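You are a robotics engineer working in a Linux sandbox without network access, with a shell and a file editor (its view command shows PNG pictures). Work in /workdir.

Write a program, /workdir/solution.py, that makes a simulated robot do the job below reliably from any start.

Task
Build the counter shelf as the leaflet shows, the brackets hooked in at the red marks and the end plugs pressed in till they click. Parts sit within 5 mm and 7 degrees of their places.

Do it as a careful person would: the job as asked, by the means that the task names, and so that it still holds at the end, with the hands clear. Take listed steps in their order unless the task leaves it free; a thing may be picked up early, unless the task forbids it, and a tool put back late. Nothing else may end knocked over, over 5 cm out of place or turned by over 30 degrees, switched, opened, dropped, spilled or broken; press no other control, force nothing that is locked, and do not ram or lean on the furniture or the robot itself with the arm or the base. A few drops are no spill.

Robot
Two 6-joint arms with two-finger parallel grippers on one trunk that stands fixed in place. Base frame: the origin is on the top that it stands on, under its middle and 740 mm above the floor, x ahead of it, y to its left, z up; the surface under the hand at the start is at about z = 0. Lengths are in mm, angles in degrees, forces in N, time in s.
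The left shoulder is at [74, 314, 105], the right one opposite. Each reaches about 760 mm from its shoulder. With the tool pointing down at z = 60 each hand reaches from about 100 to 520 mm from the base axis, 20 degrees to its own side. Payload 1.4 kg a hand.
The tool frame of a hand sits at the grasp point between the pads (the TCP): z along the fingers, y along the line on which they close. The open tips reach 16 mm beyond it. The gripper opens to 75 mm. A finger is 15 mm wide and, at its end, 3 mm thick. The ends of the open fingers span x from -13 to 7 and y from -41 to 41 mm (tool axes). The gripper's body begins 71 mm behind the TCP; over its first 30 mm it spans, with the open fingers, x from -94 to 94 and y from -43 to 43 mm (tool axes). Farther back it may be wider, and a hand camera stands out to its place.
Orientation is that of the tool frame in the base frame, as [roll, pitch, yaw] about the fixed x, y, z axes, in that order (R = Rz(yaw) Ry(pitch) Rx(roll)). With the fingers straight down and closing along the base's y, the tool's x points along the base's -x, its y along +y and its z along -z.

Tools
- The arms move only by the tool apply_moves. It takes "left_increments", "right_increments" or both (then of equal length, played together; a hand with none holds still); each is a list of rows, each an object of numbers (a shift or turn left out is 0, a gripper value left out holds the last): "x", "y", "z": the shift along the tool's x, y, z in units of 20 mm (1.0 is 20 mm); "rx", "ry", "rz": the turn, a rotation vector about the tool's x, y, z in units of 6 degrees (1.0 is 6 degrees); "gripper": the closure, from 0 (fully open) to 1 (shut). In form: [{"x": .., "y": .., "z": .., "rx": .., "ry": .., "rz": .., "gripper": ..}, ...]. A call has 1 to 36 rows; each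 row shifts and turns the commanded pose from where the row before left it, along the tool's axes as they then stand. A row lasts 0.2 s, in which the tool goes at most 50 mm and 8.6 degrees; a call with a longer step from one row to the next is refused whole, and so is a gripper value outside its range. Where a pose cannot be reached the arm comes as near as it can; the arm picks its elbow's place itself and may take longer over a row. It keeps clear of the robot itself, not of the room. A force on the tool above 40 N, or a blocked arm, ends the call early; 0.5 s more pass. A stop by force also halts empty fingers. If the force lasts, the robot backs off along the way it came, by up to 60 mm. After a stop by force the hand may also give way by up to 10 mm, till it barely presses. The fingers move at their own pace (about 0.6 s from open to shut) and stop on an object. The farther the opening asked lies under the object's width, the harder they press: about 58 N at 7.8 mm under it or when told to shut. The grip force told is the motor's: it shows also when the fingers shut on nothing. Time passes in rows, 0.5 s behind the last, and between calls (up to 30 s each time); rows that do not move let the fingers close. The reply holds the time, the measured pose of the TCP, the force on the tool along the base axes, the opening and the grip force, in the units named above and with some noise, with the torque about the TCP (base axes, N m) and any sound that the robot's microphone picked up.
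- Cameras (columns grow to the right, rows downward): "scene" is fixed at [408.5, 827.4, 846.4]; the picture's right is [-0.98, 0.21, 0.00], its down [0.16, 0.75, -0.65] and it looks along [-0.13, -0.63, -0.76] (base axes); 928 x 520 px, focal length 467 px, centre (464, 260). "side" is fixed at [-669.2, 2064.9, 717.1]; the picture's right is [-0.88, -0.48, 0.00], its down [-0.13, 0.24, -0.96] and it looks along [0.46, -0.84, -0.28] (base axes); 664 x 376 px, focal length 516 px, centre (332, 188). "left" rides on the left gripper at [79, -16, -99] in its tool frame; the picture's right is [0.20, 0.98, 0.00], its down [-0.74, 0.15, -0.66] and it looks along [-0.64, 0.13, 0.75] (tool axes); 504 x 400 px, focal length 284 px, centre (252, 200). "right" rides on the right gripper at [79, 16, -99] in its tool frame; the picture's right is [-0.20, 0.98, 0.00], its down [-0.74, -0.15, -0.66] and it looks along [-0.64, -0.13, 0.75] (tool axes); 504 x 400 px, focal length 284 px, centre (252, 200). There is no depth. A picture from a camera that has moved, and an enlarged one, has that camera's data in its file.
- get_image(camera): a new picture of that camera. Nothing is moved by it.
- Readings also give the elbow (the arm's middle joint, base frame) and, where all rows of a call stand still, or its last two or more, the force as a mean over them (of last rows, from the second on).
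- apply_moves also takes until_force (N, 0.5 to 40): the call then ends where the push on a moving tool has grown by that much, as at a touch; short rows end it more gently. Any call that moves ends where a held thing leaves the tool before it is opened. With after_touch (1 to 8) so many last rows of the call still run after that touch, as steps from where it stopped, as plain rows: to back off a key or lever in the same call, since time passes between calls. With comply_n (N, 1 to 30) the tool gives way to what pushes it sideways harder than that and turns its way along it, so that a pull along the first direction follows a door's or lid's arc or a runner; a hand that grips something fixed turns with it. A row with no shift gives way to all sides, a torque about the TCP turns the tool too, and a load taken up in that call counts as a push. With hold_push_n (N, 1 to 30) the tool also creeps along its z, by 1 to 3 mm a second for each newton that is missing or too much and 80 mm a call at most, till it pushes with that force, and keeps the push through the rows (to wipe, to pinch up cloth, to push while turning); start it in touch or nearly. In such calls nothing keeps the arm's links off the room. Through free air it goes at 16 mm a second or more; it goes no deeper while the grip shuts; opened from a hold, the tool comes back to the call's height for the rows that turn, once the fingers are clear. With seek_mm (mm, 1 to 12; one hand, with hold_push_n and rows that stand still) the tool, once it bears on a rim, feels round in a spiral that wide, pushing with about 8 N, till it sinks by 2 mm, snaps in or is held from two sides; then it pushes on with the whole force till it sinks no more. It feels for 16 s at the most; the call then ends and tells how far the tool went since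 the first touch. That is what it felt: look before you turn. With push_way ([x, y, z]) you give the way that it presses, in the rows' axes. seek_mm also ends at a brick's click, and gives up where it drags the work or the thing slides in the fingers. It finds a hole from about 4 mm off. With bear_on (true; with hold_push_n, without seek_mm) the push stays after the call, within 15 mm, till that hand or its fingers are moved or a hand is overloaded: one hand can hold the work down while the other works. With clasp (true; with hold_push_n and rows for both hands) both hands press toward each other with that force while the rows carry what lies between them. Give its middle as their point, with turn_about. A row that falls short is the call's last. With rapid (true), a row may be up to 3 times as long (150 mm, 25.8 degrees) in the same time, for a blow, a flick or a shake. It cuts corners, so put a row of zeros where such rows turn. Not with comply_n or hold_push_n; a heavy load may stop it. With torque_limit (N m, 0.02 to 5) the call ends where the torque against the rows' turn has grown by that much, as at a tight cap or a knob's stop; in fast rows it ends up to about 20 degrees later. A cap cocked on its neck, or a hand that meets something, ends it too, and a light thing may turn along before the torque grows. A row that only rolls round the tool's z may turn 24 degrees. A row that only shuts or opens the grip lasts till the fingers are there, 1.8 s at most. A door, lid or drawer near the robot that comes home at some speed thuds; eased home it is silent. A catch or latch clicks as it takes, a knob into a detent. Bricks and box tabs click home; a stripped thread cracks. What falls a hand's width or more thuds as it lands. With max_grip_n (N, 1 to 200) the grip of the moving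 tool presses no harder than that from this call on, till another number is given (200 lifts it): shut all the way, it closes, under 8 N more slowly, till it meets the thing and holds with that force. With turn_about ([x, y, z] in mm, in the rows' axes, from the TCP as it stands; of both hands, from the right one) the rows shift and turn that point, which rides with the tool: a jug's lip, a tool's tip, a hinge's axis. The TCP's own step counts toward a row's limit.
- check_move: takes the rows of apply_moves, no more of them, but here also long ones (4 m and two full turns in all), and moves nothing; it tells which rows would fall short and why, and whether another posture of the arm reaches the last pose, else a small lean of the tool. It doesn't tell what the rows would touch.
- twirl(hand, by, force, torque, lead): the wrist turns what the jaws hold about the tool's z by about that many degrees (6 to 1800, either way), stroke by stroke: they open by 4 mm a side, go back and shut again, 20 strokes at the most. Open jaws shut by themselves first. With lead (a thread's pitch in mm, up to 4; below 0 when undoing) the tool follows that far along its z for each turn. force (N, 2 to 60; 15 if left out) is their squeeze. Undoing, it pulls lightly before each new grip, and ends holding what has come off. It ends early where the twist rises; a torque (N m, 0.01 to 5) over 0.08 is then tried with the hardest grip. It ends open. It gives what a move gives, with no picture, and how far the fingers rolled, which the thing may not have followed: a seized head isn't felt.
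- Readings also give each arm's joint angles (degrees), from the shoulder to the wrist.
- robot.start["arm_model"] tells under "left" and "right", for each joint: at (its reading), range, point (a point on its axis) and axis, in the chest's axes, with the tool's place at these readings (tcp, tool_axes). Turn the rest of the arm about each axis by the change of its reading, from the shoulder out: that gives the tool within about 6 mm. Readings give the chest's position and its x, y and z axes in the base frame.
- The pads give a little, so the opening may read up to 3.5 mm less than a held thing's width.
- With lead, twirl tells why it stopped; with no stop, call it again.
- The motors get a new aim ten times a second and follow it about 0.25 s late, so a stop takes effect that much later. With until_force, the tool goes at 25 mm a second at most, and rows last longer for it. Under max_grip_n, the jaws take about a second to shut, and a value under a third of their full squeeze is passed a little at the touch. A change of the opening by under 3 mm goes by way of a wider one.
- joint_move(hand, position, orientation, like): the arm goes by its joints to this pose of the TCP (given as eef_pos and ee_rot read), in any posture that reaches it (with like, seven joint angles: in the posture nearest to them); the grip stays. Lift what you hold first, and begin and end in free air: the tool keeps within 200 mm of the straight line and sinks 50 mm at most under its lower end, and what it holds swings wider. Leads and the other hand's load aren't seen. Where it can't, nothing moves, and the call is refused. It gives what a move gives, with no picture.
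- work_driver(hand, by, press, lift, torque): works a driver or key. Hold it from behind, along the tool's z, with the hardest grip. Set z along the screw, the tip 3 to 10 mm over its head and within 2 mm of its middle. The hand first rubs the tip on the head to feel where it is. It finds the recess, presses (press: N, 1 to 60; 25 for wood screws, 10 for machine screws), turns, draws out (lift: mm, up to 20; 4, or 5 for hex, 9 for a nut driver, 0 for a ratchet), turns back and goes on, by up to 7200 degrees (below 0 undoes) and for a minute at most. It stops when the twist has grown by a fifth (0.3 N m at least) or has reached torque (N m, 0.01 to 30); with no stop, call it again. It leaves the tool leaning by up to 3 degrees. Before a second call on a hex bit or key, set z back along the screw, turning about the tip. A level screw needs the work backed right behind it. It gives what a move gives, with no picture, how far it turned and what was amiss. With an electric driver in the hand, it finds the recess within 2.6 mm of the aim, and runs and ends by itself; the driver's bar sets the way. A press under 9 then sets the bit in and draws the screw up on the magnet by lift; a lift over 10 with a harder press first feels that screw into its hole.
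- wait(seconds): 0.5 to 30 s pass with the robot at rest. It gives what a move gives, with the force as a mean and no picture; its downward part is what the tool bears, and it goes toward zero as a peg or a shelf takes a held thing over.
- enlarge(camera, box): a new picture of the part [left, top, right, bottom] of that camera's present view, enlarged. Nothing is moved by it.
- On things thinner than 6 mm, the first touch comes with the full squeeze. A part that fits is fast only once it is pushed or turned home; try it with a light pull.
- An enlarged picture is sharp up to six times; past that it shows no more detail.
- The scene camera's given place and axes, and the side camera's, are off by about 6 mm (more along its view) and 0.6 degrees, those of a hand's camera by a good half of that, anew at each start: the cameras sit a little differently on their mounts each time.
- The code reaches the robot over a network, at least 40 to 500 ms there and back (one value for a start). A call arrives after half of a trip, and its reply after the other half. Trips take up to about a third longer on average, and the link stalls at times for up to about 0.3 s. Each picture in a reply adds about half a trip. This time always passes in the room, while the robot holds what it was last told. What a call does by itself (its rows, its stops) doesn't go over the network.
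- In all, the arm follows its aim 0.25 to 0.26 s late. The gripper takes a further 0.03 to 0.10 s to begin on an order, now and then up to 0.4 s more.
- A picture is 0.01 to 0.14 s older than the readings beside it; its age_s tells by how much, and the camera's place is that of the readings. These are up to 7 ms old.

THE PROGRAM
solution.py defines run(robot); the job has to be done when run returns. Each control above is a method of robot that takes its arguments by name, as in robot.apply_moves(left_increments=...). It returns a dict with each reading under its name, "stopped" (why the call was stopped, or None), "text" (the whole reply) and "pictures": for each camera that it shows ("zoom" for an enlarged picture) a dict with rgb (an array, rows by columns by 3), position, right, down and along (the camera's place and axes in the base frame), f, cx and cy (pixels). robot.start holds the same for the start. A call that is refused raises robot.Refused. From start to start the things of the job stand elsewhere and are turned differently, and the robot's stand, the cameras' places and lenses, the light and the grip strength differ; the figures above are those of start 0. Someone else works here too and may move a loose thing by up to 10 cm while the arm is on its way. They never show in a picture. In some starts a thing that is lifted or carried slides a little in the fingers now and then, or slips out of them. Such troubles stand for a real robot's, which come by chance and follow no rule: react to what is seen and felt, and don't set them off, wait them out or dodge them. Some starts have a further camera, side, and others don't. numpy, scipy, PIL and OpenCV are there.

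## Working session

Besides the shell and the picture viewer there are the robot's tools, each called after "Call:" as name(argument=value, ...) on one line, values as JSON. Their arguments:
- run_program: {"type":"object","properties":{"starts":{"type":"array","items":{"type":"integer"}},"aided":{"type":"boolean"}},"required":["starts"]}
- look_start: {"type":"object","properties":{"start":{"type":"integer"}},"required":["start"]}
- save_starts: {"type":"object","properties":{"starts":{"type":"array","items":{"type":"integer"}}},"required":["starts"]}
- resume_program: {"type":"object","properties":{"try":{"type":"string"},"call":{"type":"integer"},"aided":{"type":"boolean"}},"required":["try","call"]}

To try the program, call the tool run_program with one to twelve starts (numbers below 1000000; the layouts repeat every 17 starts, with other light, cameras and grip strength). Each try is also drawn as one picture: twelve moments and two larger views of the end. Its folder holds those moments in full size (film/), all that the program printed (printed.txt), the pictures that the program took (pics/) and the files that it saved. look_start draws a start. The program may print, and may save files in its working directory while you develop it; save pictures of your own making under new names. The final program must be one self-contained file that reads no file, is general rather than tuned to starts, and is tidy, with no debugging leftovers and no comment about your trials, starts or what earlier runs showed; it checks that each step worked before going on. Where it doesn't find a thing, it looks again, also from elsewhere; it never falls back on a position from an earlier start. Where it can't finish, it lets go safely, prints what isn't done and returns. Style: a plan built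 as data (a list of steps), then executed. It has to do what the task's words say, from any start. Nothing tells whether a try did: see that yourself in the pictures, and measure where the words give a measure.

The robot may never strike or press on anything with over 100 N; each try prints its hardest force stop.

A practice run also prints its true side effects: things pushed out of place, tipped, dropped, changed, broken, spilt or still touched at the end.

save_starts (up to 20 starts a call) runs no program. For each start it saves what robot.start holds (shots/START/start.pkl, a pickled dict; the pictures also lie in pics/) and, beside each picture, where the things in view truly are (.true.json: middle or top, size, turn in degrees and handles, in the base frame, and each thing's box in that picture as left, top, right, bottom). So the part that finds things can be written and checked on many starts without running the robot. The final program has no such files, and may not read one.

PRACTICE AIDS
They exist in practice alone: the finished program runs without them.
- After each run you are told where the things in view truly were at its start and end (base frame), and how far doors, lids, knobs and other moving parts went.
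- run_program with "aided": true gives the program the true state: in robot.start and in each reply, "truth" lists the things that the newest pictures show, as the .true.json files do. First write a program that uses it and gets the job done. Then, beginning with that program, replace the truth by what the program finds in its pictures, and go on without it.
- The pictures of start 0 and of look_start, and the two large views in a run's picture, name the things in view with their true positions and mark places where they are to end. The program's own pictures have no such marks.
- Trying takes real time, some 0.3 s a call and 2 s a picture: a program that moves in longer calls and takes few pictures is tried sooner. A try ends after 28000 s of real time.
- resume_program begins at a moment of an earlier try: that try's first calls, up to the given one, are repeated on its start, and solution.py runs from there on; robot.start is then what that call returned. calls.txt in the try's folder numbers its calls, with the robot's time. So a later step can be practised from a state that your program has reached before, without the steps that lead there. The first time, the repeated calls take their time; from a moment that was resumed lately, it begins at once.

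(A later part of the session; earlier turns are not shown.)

```bash
cd /workdir && ls -la . src dev runs && wc -l src/* dev/*.py
```

```text
.:
total 48
drwxr-xr-x  9 agent agent 4096 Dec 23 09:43 .
drwxr-xr-x 22 root  root  4096 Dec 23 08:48 ..
drwxr-xr-x  3 agent agent 4096 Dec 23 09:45 dev
drwxr-xr-x  2 agent agent 4096 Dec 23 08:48 pics
drwxr-xr-x 15 agent agent 4096 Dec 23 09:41 runs
drwxr-xr-x 18 agent agent 4096 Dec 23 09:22 shots
-rw-r--r--  1 agent agent 1366 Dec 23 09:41 solution.py
drwxr-xr-x  2 agent agent 4096 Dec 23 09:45 src
drwxr-xr-x  3 agent agent 4096 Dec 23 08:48 start0
-rw-r--r--  1 agent agent  729 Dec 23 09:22 tab.py
drwxr-xr-x  2 agent agent 4096 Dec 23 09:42 v

dev:
total 44
drwxr-xr-x 3 agent agent 4096 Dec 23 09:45 .
drwxr-xr-x 9 agent agent 4096 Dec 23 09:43 ..
drwxr-xr-x 2 agent agent 4096 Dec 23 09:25 __pycache__
-rw-r--r-- 1 agent agent 4645 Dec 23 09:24 kin.py
-rw-r--r-- 1 agent agent 1289 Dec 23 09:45 lib.py
-rw-r--r-- 1 agent agent  687 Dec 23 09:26 mont.py
-rw-r--r-- 1 agent agent 2957 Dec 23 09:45 parts0.py
-rw-r--r-- 1 agent agent 1185 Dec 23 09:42 rect.py
-rw-r--r-- 1 agent agent 1581 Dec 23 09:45 t1.py
-rw-r--r-- 1 agent agent  735 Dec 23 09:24 zero.py

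runs:
total 60
drwxr-xr-x 15 agent agent 4096 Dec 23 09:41 .
drwxr-xr-x  9 agent agent 4096 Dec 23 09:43 ..
drwxr-xr-x  3 agent agent 4096 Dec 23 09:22 002_start1
drwxr-xr-x  4 agent agent 4096 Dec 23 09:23 003_start3
drwxr-xr-x  4 agent agent 4096 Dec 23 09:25 004_start3
drwxr-xr-x  4 agent agent 4096 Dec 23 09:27 005_start3
drwxr-xr-x  4 agent agent 4096 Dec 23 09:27 005_start7
drwxr-xr-x  4 agent agent 4096 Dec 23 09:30 006_start9
drwxr-xr-x  4 agent agent 4096 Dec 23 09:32 007_start16
drwxr-xr-x  4 agent agent 4096 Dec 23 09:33 008_start16
drwxr-xr-x  4 agent agent 4096 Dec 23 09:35 009_start16
drwxr-xr-x  4 agent agent 4096 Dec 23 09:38 010_start4
drwxr-xr-x  4 agent agent 4096 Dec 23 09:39 011_start4
drwxr-xr-x  4 agent agent 4096 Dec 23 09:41 012_start16
drwxr-xr-x  4 agent agent 4096 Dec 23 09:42 013_start16

src:
total 40
drwxr-xr-x 2 agent agent  4096 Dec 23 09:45 .
drwxr-xr-x 9 agent agent  4096 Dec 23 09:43 ..
-rw-r--r-- 1 agent agent  2073 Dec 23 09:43 a_math.py
-rw-r--r-- 1 agent agent  4958 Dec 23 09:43 b_shapes.py
-rw-r--r-- 1 agent agent 18361 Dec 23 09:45 d_vision.py
   85 src/a_math.py
  100 src/b_shapes.py
  357 src/d_vision.py
   96 dev/kin.py
   21 dev/lib.py
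   13 dev/mont.py
   46 dev/parts0.py
   20 dev/rect.py
   32 dev/t1.py
   17 dev/zero.py
  787 total
```

```bash
cd /workdir && cat src/a_math.py src/b_shapes.py src/d_vision.py
```

```text
import itertools

import cv2
import numpy as np
from scipy.spatial import ConvexHull
from scipy.spatial.transform import Rotation


# ---------------------------------------------------------------------------
# Poses (4 x 4 matrices; mm and degrees)
# ---------------------------------------------------------------------------

def rot(vector):
    """The rotation matrix of a rotation vector."""
    return cv2.Rodrigues(np.radians(np.asarray(vector, float)))[0]


def rotvec(matrix):
    return np.degrees(Rotation.from_matrix(matrix[..., :3, :3]).as_rotvec())


def pose(position=(0, 0, 0), rotation=None):
    T = np.eye(4)
    T[:3, 3] = position
    if rotation is not None:
        T[:3, :3] = rotation
    return T


def shift(x=0.0, y=0.0, z=0.0):
    return pose((x, y, z))


def turn(x=0.0, y=0.0, z=0.0):
    """Turns about the fixed x, y and z axes, in that order."""
    return pose(rotation=rot((0, 0, z)) @ rot((0, y, 0)) @ rot((x, 0, 0)))


def inv(T):
    return pose(-T[:3, :3].T @ T[:3, 3], T[:3, :3].T)


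def apply(T, points):
    return np.asarray(points, float) @ T[:3, :3].T + T[:3, 3]


def norm(v):
    return np.linalg.norm(v, axis=-1)


def unit(v):
    v = np.asarray(v, float)
    return v / (norm(v)[..., None] + 1e-12)


def frame(position, z, y):
    """The pose with this z axis, and its y axis as near to y as can be."""
    z = unit(z)
    x = unit(np.cross(y, z))
    return pose(position, np.column_stack([x, np.cross(z, x), z]))


def nudged(T, twist, pivot):
    """T turned by twist[3:] about the pivot and shifted by twist[:3]."""
    R = rot(twist[3:])
    return pose(pivot + twist[:3] - R @ pivot, R) @ T


def difference(A, B, point=(0, 0, 0)):
    """The shift of a point of A, and the turn, that bring A to B."""
    return np.r_[apply(B, point) - apply(A, point), rotvec(B[:3, :3] @ A[:3, :3].T)]


def blend(A, B, share):
    return nudged(A, share * difference(A, B), A[:3, 3])


def heading(T, axis=0):
    return np.degrees(np.arctan2(T[1, axis], T[0, axis]))


def wrap(angle):
    return (angle + 180) % 360 - 180


# ---------------------------------------------------------------------------
# Shapes: unions of convex pieces, with their edges and colours
# ---------------------------------------------------------------------------

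GREY, WOOD, RED, GREEN = range(4)
PLANES = 10
SPACING = 1.5


def box(x, y, z):
    """A box from its three ranges; a single number is a half width."""
    return np.array(list(itertools.product(*[(-r, r) if np.isscalar(r) else r for r in (x, y, z)])), float)


def layers(*levels):
    """The convex piece through rectangles (x, y, height)."""
    return np.vstack([box(x, y, (z, z))[::2] for x, y, z in levels])


def prism(x, outline):
    """The convex piece with this outline in y and z, over a range of x."""
    return np.array([(a, y, z) for a in x for y, z in outline], float)


def ring(x, y, z, radius, corners=8):
    a = (np.arange(corners) + 0.5) * 2 * np.pi / corners
    return np.column_stack([x + radius * np.cos(a), y + radius * np.sin(a), np.full(corners, z)])


def patch(x, y, z):
    """The outline of a rectangle; one of its three ranges is (v, v)."""
    corners = np.unique(box(x, y, z), axis=0)
    return corners[[0, 1, 3, 2]]


class Shape:
    """pieces: (corners, colour, bevel); marks: (outline, normal, colour inside or None)."""

    def __init__(self, pieces, marks=()):
        self.corners = np.vstack([p[0] for p in pieces])
        self.centre = (self.corners.min(0) + self.corners.max(0)) / 2
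        self.radius = norm(self.corners - self.centre).max()
        hulls = [ConvexHull(p[0]) for p in pieces]
        planes = [h.equations[np.unique(h.equations.round(4), axis=0, return_index=True)[1]] for h in hulls]
        most = max(PLANES, *map(len, planes))
        self.planes = np.array([p[np.arange(most) % len(p)] for p in planes])
        self.balls = np.array([[*p[0].mean(0), norm(p[0] - p[0].mean(0)).max()] for p in pieces])
        self._sample_edges(pieces, hulls, marks)
        self._sample_faces(pieces, hulls, marks)

    def depth(self, points):
        """How far the points lie outside; never more than the true distance."""
        return (points @ self.planes[:, :, :3].transpose(0, 2, 1) + self.planes[:, None, :, 3]).max(2).min(0)

    def _sample_edges(self, pieces, hulls, marks):
        edges = []
        for (corners, _, bevel), hull in zip(pieces, hulls):
            for face, others in enumerate(hull.neighbors):
                for corner, other in enumerate(others):
                    n1, n2 = hull.equations[[face, other], :3]
                    if face < other and n1 @ n2 < 0.999:
                        a, b = corners[np.delete(hull.simplices[face], corner)]
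                        edges.append((a, b, n1, n2, bevel, False))
        for outline, normal, _ in marks:
            edges += [(a, b, normal, normal, 0, True) for a, b in zip(outline, np.roll(outline, 1, 0))]
        rows = []
        for number, (a, b, n1, n2, bevel, marked) in enumerate(edges):
            length = norm(b - a)
            count = max(1, int((length - 2 * bevel) / SPACING))
            at = (bevel + (np.arange(count) + 0.5) / count * (length - 2 * bevel)) / length
            same = [*unit(b - a), *n1, *n2, bevel, marked, number, length]
            rows.append(np.column_stack([a + at[:, None] * (b - a), np.tile(same, (count, 1))]))
        rows = np.vstack(rows)
        point, way, n1 = rows[:, :3], rows[:, 3:6], rows[:, 6:9]
        inside = sum(self.depth(point + 0.12 * (np.cos(a) * n1 + np.sin(a) * np.cross(way, n1))) < 0
                     for a in (np.arange(24) + 0.5) * np.pi / 12)
        rows = rows[(rows[:, 13] > 0) | ((inside != 12) & (inside < 23))]
        self.point, self.way, self.n1, self.n2 = (rows[:, k:k + 3] for k in (0, 3, 6, 9))
        self.bevel, self.edge, self.length = rows[:, 12], rows[:, 14].astype(int), rows[:, 15]

    def _sample_faces(self, pieces, hulls, marks):
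        random = np.random.default_rng(0)
        rows = []
        for (corners, colour, _), hull in zip(pieces, hulls):
            a, b, c = corners[hull.simplices].transpose(1, 0, 2)
            area = norm(np.cross(b - a, c - a))
            count = int(np.clip(hull.area / 12, 20, 500))
            face = random.choice(len(area), count, p=area / area.sum())
            mix = random.dirichlet((1.5, 1.5, 1.5), count)
            point = np.einsum("ij,ijk->ik", mix, corners[hull.simplices[face]])
            rows.append(np.column_stack([point, hull.equations[face, :3], np.full(count, colour)]))
        rows = np.vstack(rows)
        rows = rows[self.depth(rows[:, :3] + 0.3 * rows[:, 3:6]) > 0]
        for outline, _, colour in marks:
            if colour is not None:
                rows[((rows[:, :3] > outline.min(0) - 0.3) & (rows[:, :3] < outline.max(0) + 0.3)).all(1), 6] = colour
        rows = rows[random.permutation(len(rows))]
        self.skin, self.skin_normal, self.skin_colour = rows[:, :3], rows[:, 3:6], rows[:, 6].astype(int)


# ---------------------------------------------------------------------------
# Seeing: the edges of the shapes are fitted to the edges in the pictures
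# ---------------------------------------------------------------------------

BINS = 12
RANDOM = np.random.default_rng(1)


class Body:
    """A frame, with or without a shape, placed in its parent's frame."""

    def __init__(self, name, shape=None, local=None, parent=None):
        self.name, self.shape, self.parent = name, shape, parent
        self.local = np.eye(4) if local is None else local.copy()

    @property
    def pose(self):
        return self.local if self.parent is None else self.parent.pose @ self.local

    @pose.setter
    def pose(self, T):
        self.local = T.copy() if self.parent is None else inv(self.parent.pose) @ T

    @property
    def middle(self):
        return apply(self.pose, self.shape.centre)

    def attach(self, parent):
        T = self.pose
        self.parent = parent
        self.pose = T

    def chain(self):
        return [self] + (self.parent.chain() if self.parent else [])


def camera_pose(picture):
    return frame(picture["position"], picture["along"], picture["down"])


def solids(bodies):
    """The planes and bounding balls of all pieces of these bodies, in the base frame."""
    planes, balls = [np.zeros((0, PLANES, 4))], [np.zeros((0, 4))]
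    for body in bodies:
        T = body.pose
        planes.append(body.shape.planes[:, :PLANES] @ inv(T))
        balls.append(np.column_stack([apply(T, body.shape.balls[:, :3]), body.shape.balls[:, 3]]))
    return np.vstack(planes), np.vstack(balls)


def hidden(eye, points, blockers, slack=0.6):
    """Which of the points some solid hides from the eye."""
    planes, balls = blockers
    rays = points - eye
    length = norm(rays)
    along = (balls[:, :3] - eye) @ unit(rays).T
    near = (norm(balls[:, :3] - eye)[:, None] ** 2 - along ** 2 < balls[:, 3:] ** 2) & (along - balls[:, 3:] < length)
    piece, ray = np.nonzero(near)
    start = (planes[:, :, :3] @ eye + planes[:, :, 3] + 0.05)[piece]
    slope = np.einsum("ijk,ik->ij", planes[piece, :, :3], rays[ray]) + 1e-9
    enters = np.where(slope < 0, -start / slope, -np.inf).max(1, initial=-np.inf)
    leaves = np.where(slope > 0, -start / slope, np.inf).min(1, initial=np.inf)
    result = np.zeros(len(points), bool)
    result[ray[(enters < leaves) & (enters > 0) & (enters < 1 - slack / length[ray])]] = True
    return result


class View:
    """One picture, taken by the camera that rides on a body."""

    def __init__(self, picture, camera, white=(1, 1, 1)):
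        self.camera, self.f = camera, float(picture["f"])
        self.centre = np.array([picture["cx"], picture["cy"]], float) - 0.5
        self.rgb = np.asarray(picture["rgb"], np.float32)
        self.size = np.array(self.rgb.shape[1::-1])
        mix = np.array([[0.33, 0.34, 0.33], [0.5, -0.5, 0], [0.25, 0.25, -0.5]], np.float32)
        smooth = cv2.GaussianBlur(self.rgb @ mix.T, (0, 0), 0.9)
        self.gx = cv2.Sobel(smooth, cv2.CV_32F, 1, 0, scale=0.125)
        self.gy = cv2.Sobel(smooth, cv2.CV_32F, 0, 1, scale=0.125)
        self.noise = max(0.25, float(np.percentile(np.sqrt((self.gx ** 2 + self.gy ** 2).sum(2))[::3, ::3], 40)))
        self.colour = self._colours(cv2.GaussianBlur(self.rgb, (0, 0), 1.2) / np.float32(white))
        self.distance = self._edge_distances()

    @staticmethod
    def _colours(rgb):
        """For each of the four colours, how well each pixel agrees with it (0 to 1)."""
        r, g, b = np.log(rgb + 8).transpose(2, 0, 1)
        red = np.clip((r - g - 0.4) / 0.2, 0, 1) * np.clip((0.45 - (g - b)) / 0.2, 0, 1)
        green = np.clip((g - r - 0.06) / 0.15, 0, 1) * np.clip((g - b - 0.15) / 0.2, 0, 1)
        rest = (1 - red) * (1 - green)
        wood = rest * np.clip((r - b - 0.15) / 0.2, 0, 1)
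        grey = rest * np.clip((0.55 - abs(r - b)) / 0.2, 0, 1)
        return np.array([grey, wood, red, green], np.float32)

    def _edge_distances(self):
        """For each edge direction, each pixel's distance from an edge of that direction."""
        gx, gy = (cv2.GaussianBlur(g, (0, 0), 0.8) for g in (self.gx, self.gy))
        xx, yy, xy = (gx * gx).sum(2), (gy * gy).sum(2), (gx * gy).sum(2)
        angle = 0.5 * np.arctan2(2 * xy, xx - yy)
        size = np.minimum(np.sqrt(xx + yy) * (100 / self.noise), 30000)
        edges = cv2.Canny((size * np.cos(angle)).astype(np.int16), (size * np.sin(angle)).astype(np.int16),
                          220, 400, L2gradient=True) > 0
        _, labels, stats, _ = cv2.connectedComponentsWithStats(edges.astype(np.uint8))
        edges &= stats[labels, cv2.CC_STAT_AREA] > 6
        rows, columns = np.nonzero(edges)
        turned = angle[rows, columns] * BINS / np.pi
        maps = np.empty((BINS, *edges.shape), np.float32)
        for k in range(BINS):
            blank = np.ones(edges.shape, np.uint8)
            own = abs((turned - k + BINS / 2) % BINS - BINS / 2) < 1
            blank[rows[own], columns[own]] = 0
            maps[k] = cv2.distanceTransform(blank, cv2.DIST_L2, 3)
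        return np.minimum(maps, 1000)

    def project(self, points):
        """The pixels and depths of points of the base frame."""
        p = apply(inv(self.camera.pose), points)
        depth = np.maximum(p[..., 2], 1.0)
        return self.centre + self.f * p[..., :2] / depth[..., None], depth

    def shows(self, pixels, border=3):
        return ((pixels > border) & (pixels < self.size - 1 - border)).all(-1)

    def lookup(self, maps, layer, pixels):
        """The maps' values at the pixels, and which of these lie in the picture."""
        width, height = self.size
        u, v = (pixels[..., 0] + 0.5).astype(np.int32), (pixels[..., 1] + 0.5).astype(np.int32)
        within = (u >= 0) & (u < width) & (v >= 0) & (v < height)
        return maps.ravel().take((layer * height + v) * width + u, mode="clip"), within

    def edges_across(self, pixels, normals, reach):
        """The offsets and strengths of the edges that cross short lines along the normals."""
        steps = np.arange(-reach, reach + 1, dtype=np.float32)
        along = normals[:, ::-1] * (1, -1)
        gx = gy = 0
        for side in (-1.5, 0, 1.5):
            at = ((pixels + side * along)[:, None] + steps[:, None] * normals[:, None]).astype(np.float32)
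            gx = gx + cv2.remap(self.gx, at, None, cv2.INTER_LINEAR) / 3
            gy = gy + cv2.remap(self.gy, at, None, cv2.INTER_LINEAR) / 3
        across = norm(gx * normals[:, None, :1] + gy * normals[:, None, 1:]) / self.noise
        askew = norm(gx * along[:, None, :1] + gy * along[:, None, 1:]) / self.noise
        before, at, after = across[:, :-2], across[:, 1:-1], across[:, 2:]
        peak = (at > before) & (at >= after) & (at > 2) & (askew[:, 1:-1] < 0.8 + 0.35 * at)
        halo = cv2.dilate(across.astype(np.float32), np.ones((1, 9), np.uint8))[:, 1:-1]
        strength = np.where(peak, np.clip((at - 1.5) / 4, 0, 1) * (at / (halo + 1e-6)) ** 1.5, 0)
        offset = steps[1:-1] + 0.5 * (before - after) / np.minimum(before - 2 * at + after, -1e-6)
        best = np.argsort(-strength, 1)[:, :4]
        return np.take_along_axis(offset, best, 1).clip(-reach, reach), np.take_along_axis(strength, best, 1)


class Outline:
    """The edge points and face points of a body that a view should show."""

    def __init__(self, view, body, blockers, most=260, border=3):
        self.view, self.body = view, body
        shape, T, eye = body.shape, body.pose, view.camera.pose[:3, 3]
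        own_eye = apply(inv(T), eye)
        sight = unit(own_eye - shape.point)
        front1, front2 = (sight * shape.n1).sum(1), (sight * shape.n2).sum(1)
        middle = unit(shape.n1 + shape.n2)
        rim = unit(np.cross(shape.way, sight))
        rim *= np.sign((rim * middle).sum(1))[:, None]
        crease = (front1 > 0) & (front2 > 0)
        point = shape.point + shape.bevel[:, None] * (np.where(crease[:, None], middle, rim) - shape.n1 - shape.n2)
        pixels, depth = view.project(apply(T, point))
        seen = view.shows(pixels, border) & (depth > 15) & (np.maximum(front1, front2) > 0.05)
        seen &= (abs((sight * shape.way).sum(1)) < 0.97) & (shape.length * view.f / depth > 5)
        seen &= ~crease | (np.minimum(front1, front2) > 0.05)
        index = np.nonzero(seen)[0]
        index = index[~hidden(eye, apply(T, shape.point[index]), blockers)]
        stride = max(1.0, len(index) / most)
        index = index[np.arange(0, len(index), stride).astype(int)]
        self.point, self.way, self.crease = point[index], shape.way[index], crease[index]
        self.blur = np.hypot(0.15, shape.bevel[index] * np.where(self.crease, 0.5, 0.1))
        scale = view.f / depth[index]
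        self.weight = np.minimum(1, SPACING * stride / np.maximum(np.clip(shape.length[index], 6, 25), 8 / scale))
        self.weight *= np.where(self.crease & (shape.bevel[index] > 0), 0.5, 1)
        skin = apply(T, shape.skin)
        index = np.nonzero(((unit(own_eye - shape.skin) * shape.skin_normal).sum(1) > 0.25)
                           & view.shows(view.project(skin)[0], border))[0][:400]
        index = index[~hidden(eye, skin[index], blockers)][:most // 3]
        self.skin, self.colour = shape.skin[index], shape.skin_colour[index]
        self.found = self.strength = None

    def lines(self):
        """The edge points in the base frame, their pixels, normals there, and spreads in pixels."""
        T = self.body.pose
        points = apply(T, self.point)
        pixels, depth = self.view.project(points)
        along = unit(self.view.project(apply(T, self.point + 0.1 * self.way))[0] - pixels)
        return points, pixels, along[:, ::-1] * (1, -1), np.hypot(0.45, self.blur * self.view.f / depth)

    def collect(self, reach):
        _, pixels, normals, _ = self.lines()
        offset, self.strength = self.view.edges_across(pixels, normals, reach)
        self.found = pixels[:, None] + offset[..., None] * normals[:, None]

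    def match(self, slack):
        """Each point's offset to its likeliest edges, and how sure that is."""
        points, pixels, normals, spread = self.lines()
        offsets = ((self.found - pixels[:, None]) * normals[:, None]).sum(2)
        spread = np.hypot(spread, slack)
        odds = self.strength * np.exp(-0.5 * (offsets / (1.5 * spread[:, None])) ** 2)
        total = odds.sum(1)
        return points, normals, (odds * offsets).sum(1) / (total + 1e-9), total / (total + 0.12), spread

    def colour_share(self):
        if not len(self.skin):
            return 1.0
        pixels = self.view.project(apply(self.body.pose, self.skin))[0]
        value, within = self.view.lookup(self.view.colour, self.colour, pixels)
        return float(value[within].mean()) if within.any() else 1.0


def support(outlines):
    """The share of the outlines that lies on edges, lessened where the colours are wrong."""
    outlines = [o for o in outlines if len(o.point)]
    if not outlines:
        return 0.0
    weights = [o.weight * np.where(o.crease, 0.6, 1) for o in outlines]
    return float(sum((w @ o.match(0)[3]) / 0.89 * min(1, 0.3 + o.colour_share()) for w, o in zip(weights, outlines))
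                 / sum(w.sum() for w in weights))


class Fit:
    """Moves some bodies, each within its spread (mm and degrees along its parent's axes), to agree with views."""

    def __init__(self, spreads, pivots=None):
        self.bodies = list(spreads)
        self.spread = np.maximum(np.concatenate([np.resize(np.repeat(s, 6 // len(s)), 6) for s in spreads.values()]), 1e-3)
        self.start = [b.local.copy() for b in self.bodies]
        self.pivot = [np.asarray((pivots or {}).get(b, apply(b.local, b.shape.centre if b.shape else (0, 0, 0))), float)
                      for b in self.bodies]
        self.state = np.zeros(len(self.spread))
        self.cov = np.diag(self.spread ** 2)
        self.outlines = []

    def set(self, state):
        self.state = state
        for k, body in enumerate(self.bodies):
            body.local = nudged(self.start[k], state[6 * k:6 * k + 6], self.pivot[k])

    def motion(self, points, body, base):
        """How points of a body move against the base body with the state (points x 3 x state)."""
        J = np.zeros((len(points), 3, len(self.state)))
        own, other = body.chain(), base.chain()
        for k, free in enumerate(self.bodies):
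            sign = (free in own) - (free in other)
            if sign:
                T = free.parent.pose if free.parent else np.eye(4)
                arm = points - apply(T, self.pivot[k] + self.state[6 * k:6 * k + 3])
                J[:, :, 6 * k:6 * k + 3] = sign * T[:3, :3]
                J[:, :, 6 * k + 3:6 * k + 6] = sign * np.radians(np.cross(T[:3, :3].T, arm[:, None])).transpose(0, 2, 1)
        return J

    def pixel_motion(self, points, body, view):
        C = view.camera.pose
        p = apply(inv(C), points)
        depth = np.maximum(p[:, 2], 1)[:, None, None]
        J = C[:3, :3].T @ self.motion(points, body, view.camera)
        return view.f / depth * (J[:, :2] - p[:, :2, None] / depth * J[:, 2:])

    def doubt(self, point, body, base):
        """The covariance of a point of a body against the base body, along the base frame's axes."""
        J = self.motion(apply(body.pose, [point]), body, base)[0]
        return J @ self.cov @ J.T

    def solve(self, outlines, slacks):
        for slack in slacks:
            info = np.diag(self.spread ** -2.0)
            pull = -self.state / self.spread ** 2
            for outline in outlines:
                points, normals, offset, sure, spread = outline.match(0 if outline in self.outlines else slack)
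                A = np.einsum("ij,ijk->ik", normals, self.pixel_motion(points, outline.body, outline.view))
                weighted = A.T * (sure * outline.weight / spread ** 2)
                info += weighted @ A
                pull += weighted @ offset
            self.cov = np.linalg.inv(info)
            self.set(self.state + self.cov @ pull)

    def guesses(self, outlines, count, tries):
        """The best few distinct states from a search, coarse to fine, through what is still in doubt."""
        view = outlines[0].view
        root = np.linalg.cholesky(self.cov + 1e-9 * np.eye(len(self.cov)))
        lines = [o.lines() for o in outlines]
        skins = [apply(o.body.pose, o.skin) for o in outlines]
        pixels = np.vstack([line[1] for line in lines] + [view.project(s)[0] for s in skins])
        J = np.vstack([self.pixel_motion(p, o.body, view)
                       for p, o in zip([line[0] for line in lines] + skins, outlines * 2)]) @ root
        normals = np.vstack([line[2] for line in lines])
        layer = np.round(np.arctan2(normals[:, 1], normals[:, 0]) * BINS / np.pi).astype(int) % BINS
        weight = np.concatenate([o.weight * np.where(o.crease, 0.6, 1) for o in outlines])
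        colour = np.concatenate([o.colour for o in outlines])
        n = len(layer)
        _, size, axes = np.linalg.svd(J.reshape(-1, len(root)) / np.sqrt(len(J)), full_matrices=False)
        size, axes = size[:7][size[:7] > 0.7], axes[:7][size[:7] > 0.7]
        if not len(size) or size[0] < 1.5:
            return [self.state]
        moves = (J @ axes.T).reshape(-1, len(size)).T.astype(np.float32)
        weight = (weight / weight.sum()).astype(np.float32)
        tint = np.where(colour >= RED, 3, 1).astype(np.float32)
        reach = 2.0
        while np.prod(np.maximum(1, 3.5 * size / reach)) > tries:
            reach *= 1.15
        trial = np.vstack([np.zeros(len(size)), 1.25 * RANDOM.standard_normal((tries, len(size)))])
        while True:
            at = (trial.astype(np.float32) @ moves).reshape(len(trial), -1, 2) + pixels.astype(np.float32)
            distance, within = view.lookup(view.distance, layer, at[:, :n])
            score = np.where(within, 1 / (1 + (distance / np.float32(0.6 * reach + 1)) ** 2), np.float32(0.4)) @ weight
            if len(colour):
                value, within = view.lookup(view.colour, colour, at[:, n:])
                score += 0.5 * np.where(within, value, np.float32(0.6)) @ tint / tint.sum()
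            score -= 0.004 * (trial ** 2).sum(1)
            order = np.argsort(-score)[:600]
            last = reach <= 2
            kept = trial[order[:1]]
            for candidate in trial[order]:
                if norm((kept - candidate) * size).min() > (6 if last else 0.8 * reach):
                    kept = np.vstack([kept, candidate])
                    if len(kept) >= (count if last else 24):
                        break
            if last:
                return [self.state + root @ axes.T @ k for k in kept]
            noise = RANDOM.standard_normal((len(kept), tries // 64, len(size))) * np.minimum(0.5 * reach / size, 0.6)
            trial = np.vstack([kept, (kept[:, None] + noise).reshape(-1, len(size))])
            reach *= 0.68

    def add(self, view, bodies, scene, least=0.4, tries=4000, count=3):
        """Fits the bodies to one more view. Gives their support, or 0 and changes nothing if it is under least."""
        def outlines(most, border=3):
            blockers = solids(scene)
            return [o for o in (Outline(view, b, blockers, most, border) for b in bodies) if len(o.point) > 3]

        before, best = (self.state, self.cov), (-1, None)
        rough = outlines(max(60, 180 // len(bodies)), -25)
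        for state in self.guesses(rough, count, tries) if rough else []:
            self.set(state)
            for reach, slacks in ((9, (3, 3, 2)), (5, (1.5, 1, 0.5, 0))):
                new = outlines(260)
                for outline in new:
                    outline.collect(reach)
                self.solve(self.outlines + new, slacks)
            value = support(new)
            moved = self.state - before[0]
            rank = value - 0.003 * moved @ np.linalg.solve(before[1], moved)
            if rank > best[0] and sum(o.weight.sum() for o in new) > 1.5:
                best = (rank, (value, new, self.state, self.cov))
        if best[0] < least:
            self.set(before[0])
            self.cov = before[1]
            return 0.0
        value, new, state, self.cov = best[1]
        self.set(state)
        self.outlines += new
        return value
```

```bash
cd /workdir && cat dev/kin.py dev/lib.py dev/parts0.py dev/t1.py; cat tab.py
```

```text
import numpy as np
from scipy.spatial.transform import Rotation as Ro
np.set_printoptions(precision=2,suppress=True,linewidth=160)
def rot(v): return Ro.from_rotvec(np.radians(v)).as_matrix()
def Rz(a): return rot([0,0,a])
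def Ry(a): return rot([0,a,0])
def Rx(a): return rot([a,0,0])
def pose(R=None,p=(0,0,0)):
    T=np.eye(4)
    if R is not None: T[:3,:3]=R
    T[:3,3]=p
    return T
def inv(T):
    return pose(T[:3,:3].T,-T[:3,:3].T@T[:3,3])
def rv(R): return np.degrees(Ro.from_matrix(R).as_rotvec())
def unit(v): v=np.asarray(v,float); return v/np.linalg.norm(v)
def frame(z,y,p=(0,0,0)):
    z=unit(z); y=np.asarray(y,float); y=unit(y-z*(y@z)); return pose(np.c_[np.cross(y,z),y,z],p)
def reading(r,h): return pose(Ro.from_euler('xyz',r[h+'_ee_rot'],degrees=True).as_matrix(),r[h+'_eef_pos'])
SIDE={'left':1,'right':-1}
LO=np.array([-148,-88,2,-88,-88,-118.]);HI=np.array([173,118,175,88,88,118.])
# q: base yaw (ccw), shoulder, elbow, wrist pitch, wrist yaw (ccw, 0 = straight), roll
def fk(h,q,all=False):
    T=pose(Rz(q[0]),(60,300*SIDE[h],105.1)); L=[T]
    T=T@pose(Ry(q[1]),(20,0,0)); L.append(T)
    T=T@pose(Ry(q[2]-90),(0,0,264)); L.append(T)
    T=T@pose(Ry(q[3]),(245,0,60)); L.append(T)
    T=T@pose(Rz(q[4]),(74,0,0)); L.append(T)
    T=T@pose(Rx(q[5])); L.append(T)
    T=T@pose(Ry(90),(166.3,0,-44)); L.append(T)
    return L if all else T
def qread(r,h):
    a=r[h+'_joint angles']; s=SIDE[h]
    return np.array([-s*a[0],a[1],a[3],a[4],s*(a[5]-90),-s*a[6]])
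def qlike(h,q):
    s=SIDE[h]; return [float(x) for x in (-s*q[0],q[1],0,q[2],q[3],90+s*q[4],-s*q[5])]
def ik(h,T):
    R=T[:3,:3]; W=T[:3,3]-166.3*R[:,2]-44*R[:,0]-np.array([60,300*SIDE[h],105.1])
    a=np.degrees(np.arctan2(W[1],W[0])); r=np.hypot(W[0],W[1])-20
    M=Rz(-a)@R@Ry(-90)
    yaw=np.degrees(np.arcsin(np.clip(M[1,0],-1,1))); pit=np.degrees(np.arctan2(-M[2,0],M[0,0])); roll=np.degrees(np.arctan2(-M[1,2],M[1,1]))
    u=r-74*np.cos(np.radians(pit)); w=W[2]+74*np.sin(np.radians(pit))
    l2=np.hypot(245,60); c=(u*u+w*w-264**2-l2**2)/(2*264*l2)
    if abs(c)>1: return None
    e=np.arccos(c); sh=np.degrees(np.arctan2(u,w)-np.arctan2(l2*np.sin(e),264+l2*np.cos(e)))
    el=np.degrees(e+np.arctan2(60,245))
    wp=(pit+90-sh-el+180)%360-180
    return np.array([a,sh,el,wp,yaw,roll])
def margin(q):
    if q is None: return -99
    lo=LO.copy();hi=HI.copy();lo[0]=-148;hi[0]=148
    return float(np.minimum(q-lo,hi-q).min())
def lookat(h,eye,target,down):
    """tool pose that puts the hand camera at eye looking at target"""
    s=SIDE[h]
    C=frame([-0.64,0.13*s,0.75],[-0.74,0.15*s,-0.66],[79,-16*s,-99])
    return frame(np.array(target,float)-eye,down,eye)@inv(C)
class Arm:
    def __init__(s,robot,h,r=None):
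        s.robot=robot;s.h=h;s.r=r or robot.start;s.cmd=reading(s.r,h)
    def rows(s,Ts,grip=None):
        out=[];c=s.cmd
        for T in Ts:
            D=inv(c)@T; v=rv(D[:3,:3])/6; p=D[:3,3]/20
            row=dict(zip(('x','y','z','rx','ry','rz'),map(float,(*p,*v))))
            if grip is not None: row['gripper']=grip
            out.append(row);c=T
        return out
    def line(s,T,mm=30,deg=7,A=None):
        A=s.cmd if A is None else A
        v=rv(A[:3,:3].T@T[:3,:3]);d=T[:3,3]-A[:3,3]
        n=max(1,int(np.ceil(max(np.linalg.norm(d)/mm,np.linalg.norm(v)/deg))))
        return [pose(A[:3,:3]@rot(v*k/n),A[:3,3]+d*k/n) for k in range(1,n+1)]
    def jline(s,T):
        q0=ik(s.h,s.cmd);q1=ik(s.h,T);n=max(1,int(np.abs(q1-q0).max()/8))
        while True:
            Ts=[fk(s.h,q0+(q1-q0)*k/n) for k in range(n+1)]
            if all(np.linalg.norm(a[:3,3]-b[:3,3])<40 and np.linalg.norm(rv(a[:3,:3].T@b[:3,:3]))<8 for a,b in zip(Ts,Ts[1:])): return Ts[1:]
            n+=1
    def play(s,Ts,grip=None,**kw):
        for i in range(0,len(Ts),36):
            s.r=s.robot.apply_moves(**{s.h+'_increments':s.rows(Ts[i:i+36],grip)},**kw); s.cmd=Ts[i:i+36][-1]
            if s.r['stopped']: print('STOP',s.r['stopped']); break
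        return s.r
    def show(s,tag=''):
        M=reading(s.r,s.h)
        print(tag,s.h,'t',s.r['clock'],'cmd',s.cmd[:3,3],'err',M[:3,3]-s.cmd[:3,3],rv(M[:3,:3]@s.cmd[:3,:3].T),'dq',qread(s.r,s.h)-ik(s.h,s.cmd),'F',s.r[s.h+'_ft_force'],'gap',s.r[s.h+'_finger_gap'])
if __name__=='__main__':
    import pickle
    for s in [0,1,15]:
        st=pickle.load(open(f'/workdir/shots/{s}/start.pkl','rb'))
        for h in SIDE:
            T=reading(st,h);q=qread(st,h);print(q,ik(h,T),fk(h,q)[:3,3]-T[:3,3])
    for h in SIDE:
      for eye in [(250,100,330),(280,120,300),(300,120,250)]:
        T=lookat(h,np.array(eye)*[1,SIDE[h],1],[510,20,133],[0,0,1]);print(h,T[:3,3],ik(h,T))
import glob,json,sys,time,pickle,os
for _f in sorted(glob.glob('/workdir/src/[a-y]_*.py')): exec(compile(open(_f).read(),_f,'exec'))
np.set_printoptions(precision=2,suppress=True,linewidth=170)
def load(f):
    p=json.load(open(f[:-4]+'.json'));p={k:np.array(v) for k,v in p.items()};p['rgb']=cv2.imread(f)[:,:,::-1].copy();return p
def draw(view,outlines,s=1,gam=0.7):
    im=(255*(view.rgb/255)**gam).astype(np.uint8)
    if s!=1: im=cv2.resize(im,None,fx=s,fy=s,interpolation=cv2.INTER_CUBIC)
    for o in outlines:
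        if o.view is not view or not len(o.point): continue
        px=o.lines()[1];sure=o.match(0)[3] if o.found is not None else np.zeros(len(px))
        for p,k in zip(px,sure):
            cv2.circle(im,tuple(np.round(((p+.5)*s-.5)*16).astype(int).tolist()),16,(0,255,255) if k>.5 else (255,0,255),-1,cv2.LINE_AA,4)
    return im
def sheet(ims,cols=2,out='/workdir/v/m.png',scale=1):
    w=max(i.shape[1] for i in ims);h=max(i.shape[0] for i in ims)
    ims=[np.pad(i,((0,h-i.shape[0]),(0,w-i.shape[1]),(0,0))) for i in ims]
    while len(ims)%cols: ims.append(ims[0]*0)
    M=np.vstack([np.hstack(ims[i:i+cols]) for i in range(0,len(ims),cols)])
    if scale!=1: M=cv2.resize(M,None,fx=scale,fy=scale,interpolation=cv2.INTER_AREA)
    cv2.imwrite(out,M[:,:,::-1])
# parametric versions of the parts, for measuring
def upright(w=13,d=10,ch=4,cw=11.3,cd=8.3,s0=62,sl=18,pitch=32,si=3.3,so=7.7,ri=8.4,rb=10,wall=2.4,L=280):
    marks=[]
    for k in range(6):
        for s in (-1,1): marks.append((patch((s*si,s*so),(-d,-d),(s0+pitch*k,s0+pitch*k+sl)),(0,-1,0),None))
    for z in (s0,s0+4*pitch):
        for s in (-1,1):
            marks.append((patch((s*ri,s*w),(-d,-d),(z,z+pitch+sl)),(0,-1,0),RED))
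            marks.append((patch((s*w,s*w),(-d,rb),(z,z+pitch+sl)),(s,0,0),RED))
    marks.append((patch(w-wall,d-wall,(L,L)),(0,0,1),None))
    return [(layers((cw,cd,0),(w,d,ch),(w,d,L)),GREY,0)],marks
def bracket(w=7,L=106.8,H=48,tip=14,flat=12,lip=6,lh=6,ht=2,hn=8,hg=3.4,hd=8.5,hb=14,hi=4,pitch=32):
    P=[(prism((-w,w),[(0,0),(0,-H),(-flat,-H),(-L,-tip),(-L,0)]),GREY,0),(box(w,(-L,lip-L),(0,lh)),GREY,0)]
    for z in (0,-pitch):
        for x in ((hi,w),(-w,-hi)):
            P.append((box(x,(0,hg),(z-hn,z-ht)),GREY,0))
            P.append((prism(x,[(hg,z-ht),(hd-1.5,z-ht),(hd,z-ht-1.5),(hd,z-hb+1.5),(hd-1.5,z-hb),(hg+1.5,z-hb),(hg,z-hb+1.5)]),GREY,0))
    return P,[]
def plinth(X=170,Y=85,t=14,sx=120,sy=55,ow=17.5,od=14.5,iw=13.5,id=10.5,H=69,c=2,cz=2,bev=1):
    P=[(box(X,Y,(0,t)),WOOD,bev)];M=[]
    for s in (-1,1):
        o=np.array([s*sx,sy,0])
        P.append((layers((ow,od,t),(ow,od,H-cz),(ow-c,od-c,H))+o,GREY,0));M.append((patch(iw,id,(H,H))+o,(0,0,1),None))
    return P,M
def board(X=160,Y=48,t=10,cx=105,cw=4,y0=-28,y1=30,ch=6,cc=2,hx=90,hy=-38,hr=3.6,bev=0.5):
    P=[(box(X,Y,(0,t)),WOOD,bev)];M=[]
    for s in (-1,1):
        P.append((layers((cw,(y0,y1),0),(cw-cc,(y0+cc,y1-cc),-ch))+[s*cx,0,0],WOOD,0))
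        M+=[(ring(s*hx,hy,t,hr),(0,0,1),None),(ring(s*hx,hy,0,hr),(0,0,-1),None)]
    return P,M
def rail(X=120,Y=6,H=19,px=90,pr=3.2,pl=9,pc=4.5,pt=1,bev=1):
    P=[(box(X,Y,(0,H)),GREEN,bev)]
    for s in (-1,1): P.append((np.vstack([ring(s*px,0,0,pr,6),ring(s*px,0,-pc,pr,6),ring(s*px,0,-pl,pt,6)]),GREEN,0))
    return P,[]
def plug(X=13,Y=10,H=13,sw=10,sd=7,L=11,c=1.5,cz=3,bev=1.5):
    return [(box(X,Y,(0,H)),GREY,bev),(layers((sw,sd,0),(sw,sd,cz-L),(sw-c,sd-c,-L)),GREY,0)],[]
def tray(s=1,X=110,Y=170,fl=8,rim=18,rt=4,bx=25,p0=-134,pl=12,pw=9,pz=41,f0=-52,flen=32,fi=8,fo=12,fz=30,rx=25,r0=-82,r1=122,ri=4,ro=8,rz=19,ux=78,u0=95,uw=5,ul=20,uz=18,b0=69,b1=73,b2=85,b3=89,bl=55,bz=38):
    # x: s=+1 when the board is at +x
    P=[box(X,Y,(0,fl))]+[box(sorted((k*X,k*(X-rt))),Y,(fl,rim)) for k in (-1,1)]+[box(X-rt,sorted((k*Y,k*(Y-rt))),(fl,rim)) for k in (-1,1)]
    for d in (0,155):
        P.append(box((-bx-pw,-bx+pw),(p0+d,p0+pl+d),(fl,pz)))
        P+=[box((-bx+k*fi,-bx+k*fo),(f0+d,f0+flen+d),(fl,fz)) for k in (-1,1)]
    P+=[box((rx+k*ri,rx+k*ro),(r0,r1),(fl,rz)) for k in (-1,1)]
    P+=[box((-ux-ul,-ux+ul),(k*u0-uw,k*u0+uw),(fl,uz)) for k in (-1,1)]
    P+=[box((b0,b1),bl,(fl,bz)),box((b2,b3),bl,(fl,bz))]
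    return [(p*[s,1,1],GREY,0.7) for p in P],[]
exec(open('/workdir/dev/lib.py').read());exec(open('/workdir/dev/parts0.py').read())
def mk(fn,**k):
    P,M=fn(**k);return Shape(P,[(o,np.array(n,float),c) for o,n,c in M])
t=time.time()
S={f.__name__:mk(f) for f in (upright,bracket,plinth,board,rail,plug)};S['trayR']=mk(tray);S['trayL']=mk(tray,s=-1);print(time.time()-t,{k:(len(s.point),s.planes.shape) for k,s in S.items()})
def bodies(truth,S):
    out=[]
    for t in truth:
        k=t['name'].split()[-1]
        if k=='tray': k='trayL' if t['centre'][1]>0 else 'trayR'
        if k not in S: continue
        R=turn(z=t['yaw']);tilt=t['tilt']
        if k=='upright': R=R@turn(x=-90)
        elif k=='board': R=R@turn(x=-90)
        elif k=='rail' and tilt>45: R=R@turn(x=90)
        elif k=='bracket' and tilt>45: R=turn(z=t['yaw']-90+27.2)@turn(y=90)
        elif k=='bracket': R=R@turn(x=tilt)
        out.append(Body(k,S[k],shift(*t['centre'])@R@shift(*-S[k].centre)))
    return out
if __name__=='__main__':
    d='/workdir/runs/005_start7/'
    B=bodies(json.load(open(d+'truth.json')),S)
    ims=[]
    fs=[d+'pics/%03d_zoom.png'%k for k in (15,14,23,18)]
    cam=Body('cam',None,camera_pose(load(fs[0])))
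    for f in fs:
        t=time.time();v=View(load(f),cam);t1=time.time()
        bl=solids(B);vis=[b for b in B if len(Outline(v,b,bl).point)>20]
        fit=Fit({cam:(6,.6),**{b:(.7,.5) for b in vis}})
        q=fit.add(v,vis,B,least=0.1);print(v.noise,q,fit.state[:6],t1-t,time.time()-t1,[(o.body.name,round(support([o]),2)) for o in fit.outlines])
        ims.append(draw(v,fit.outlines))
    sheet(ims)
import json,glob,pickle,sys
for s in sorted(int(d.split('/')[1]) for d in glob.glob('shots/*')):
    if len(sys.argv)>1 and str(s) not in sys.argv[1:]: continue
    try: st=pickle.load(open(f'shots/{s}/start.pkl','rb'))
    except Exception as e: continue
    th={}
    for f in glob.glob(f'shots/{s}/pics/*.true.json'):
        for t in json.load(open(f))['things']:
            th[(t['name'],tuple(t.get('centre',[0])))]=t
    p=st['pictures']['scene']
    print('==',s,list(st['pictures']),p['position'],p['along'],p['f'],p['rgb'].shape,st['left_eef_pos'],st['right_eef_pos'])
    for k in sorted(th):
        t=th[k]
        print('   ',t['name'],t.get('centre'),t.get('size'),t.get('yaw'),t.get('tilt'),t.get('foot_top_z'))
```

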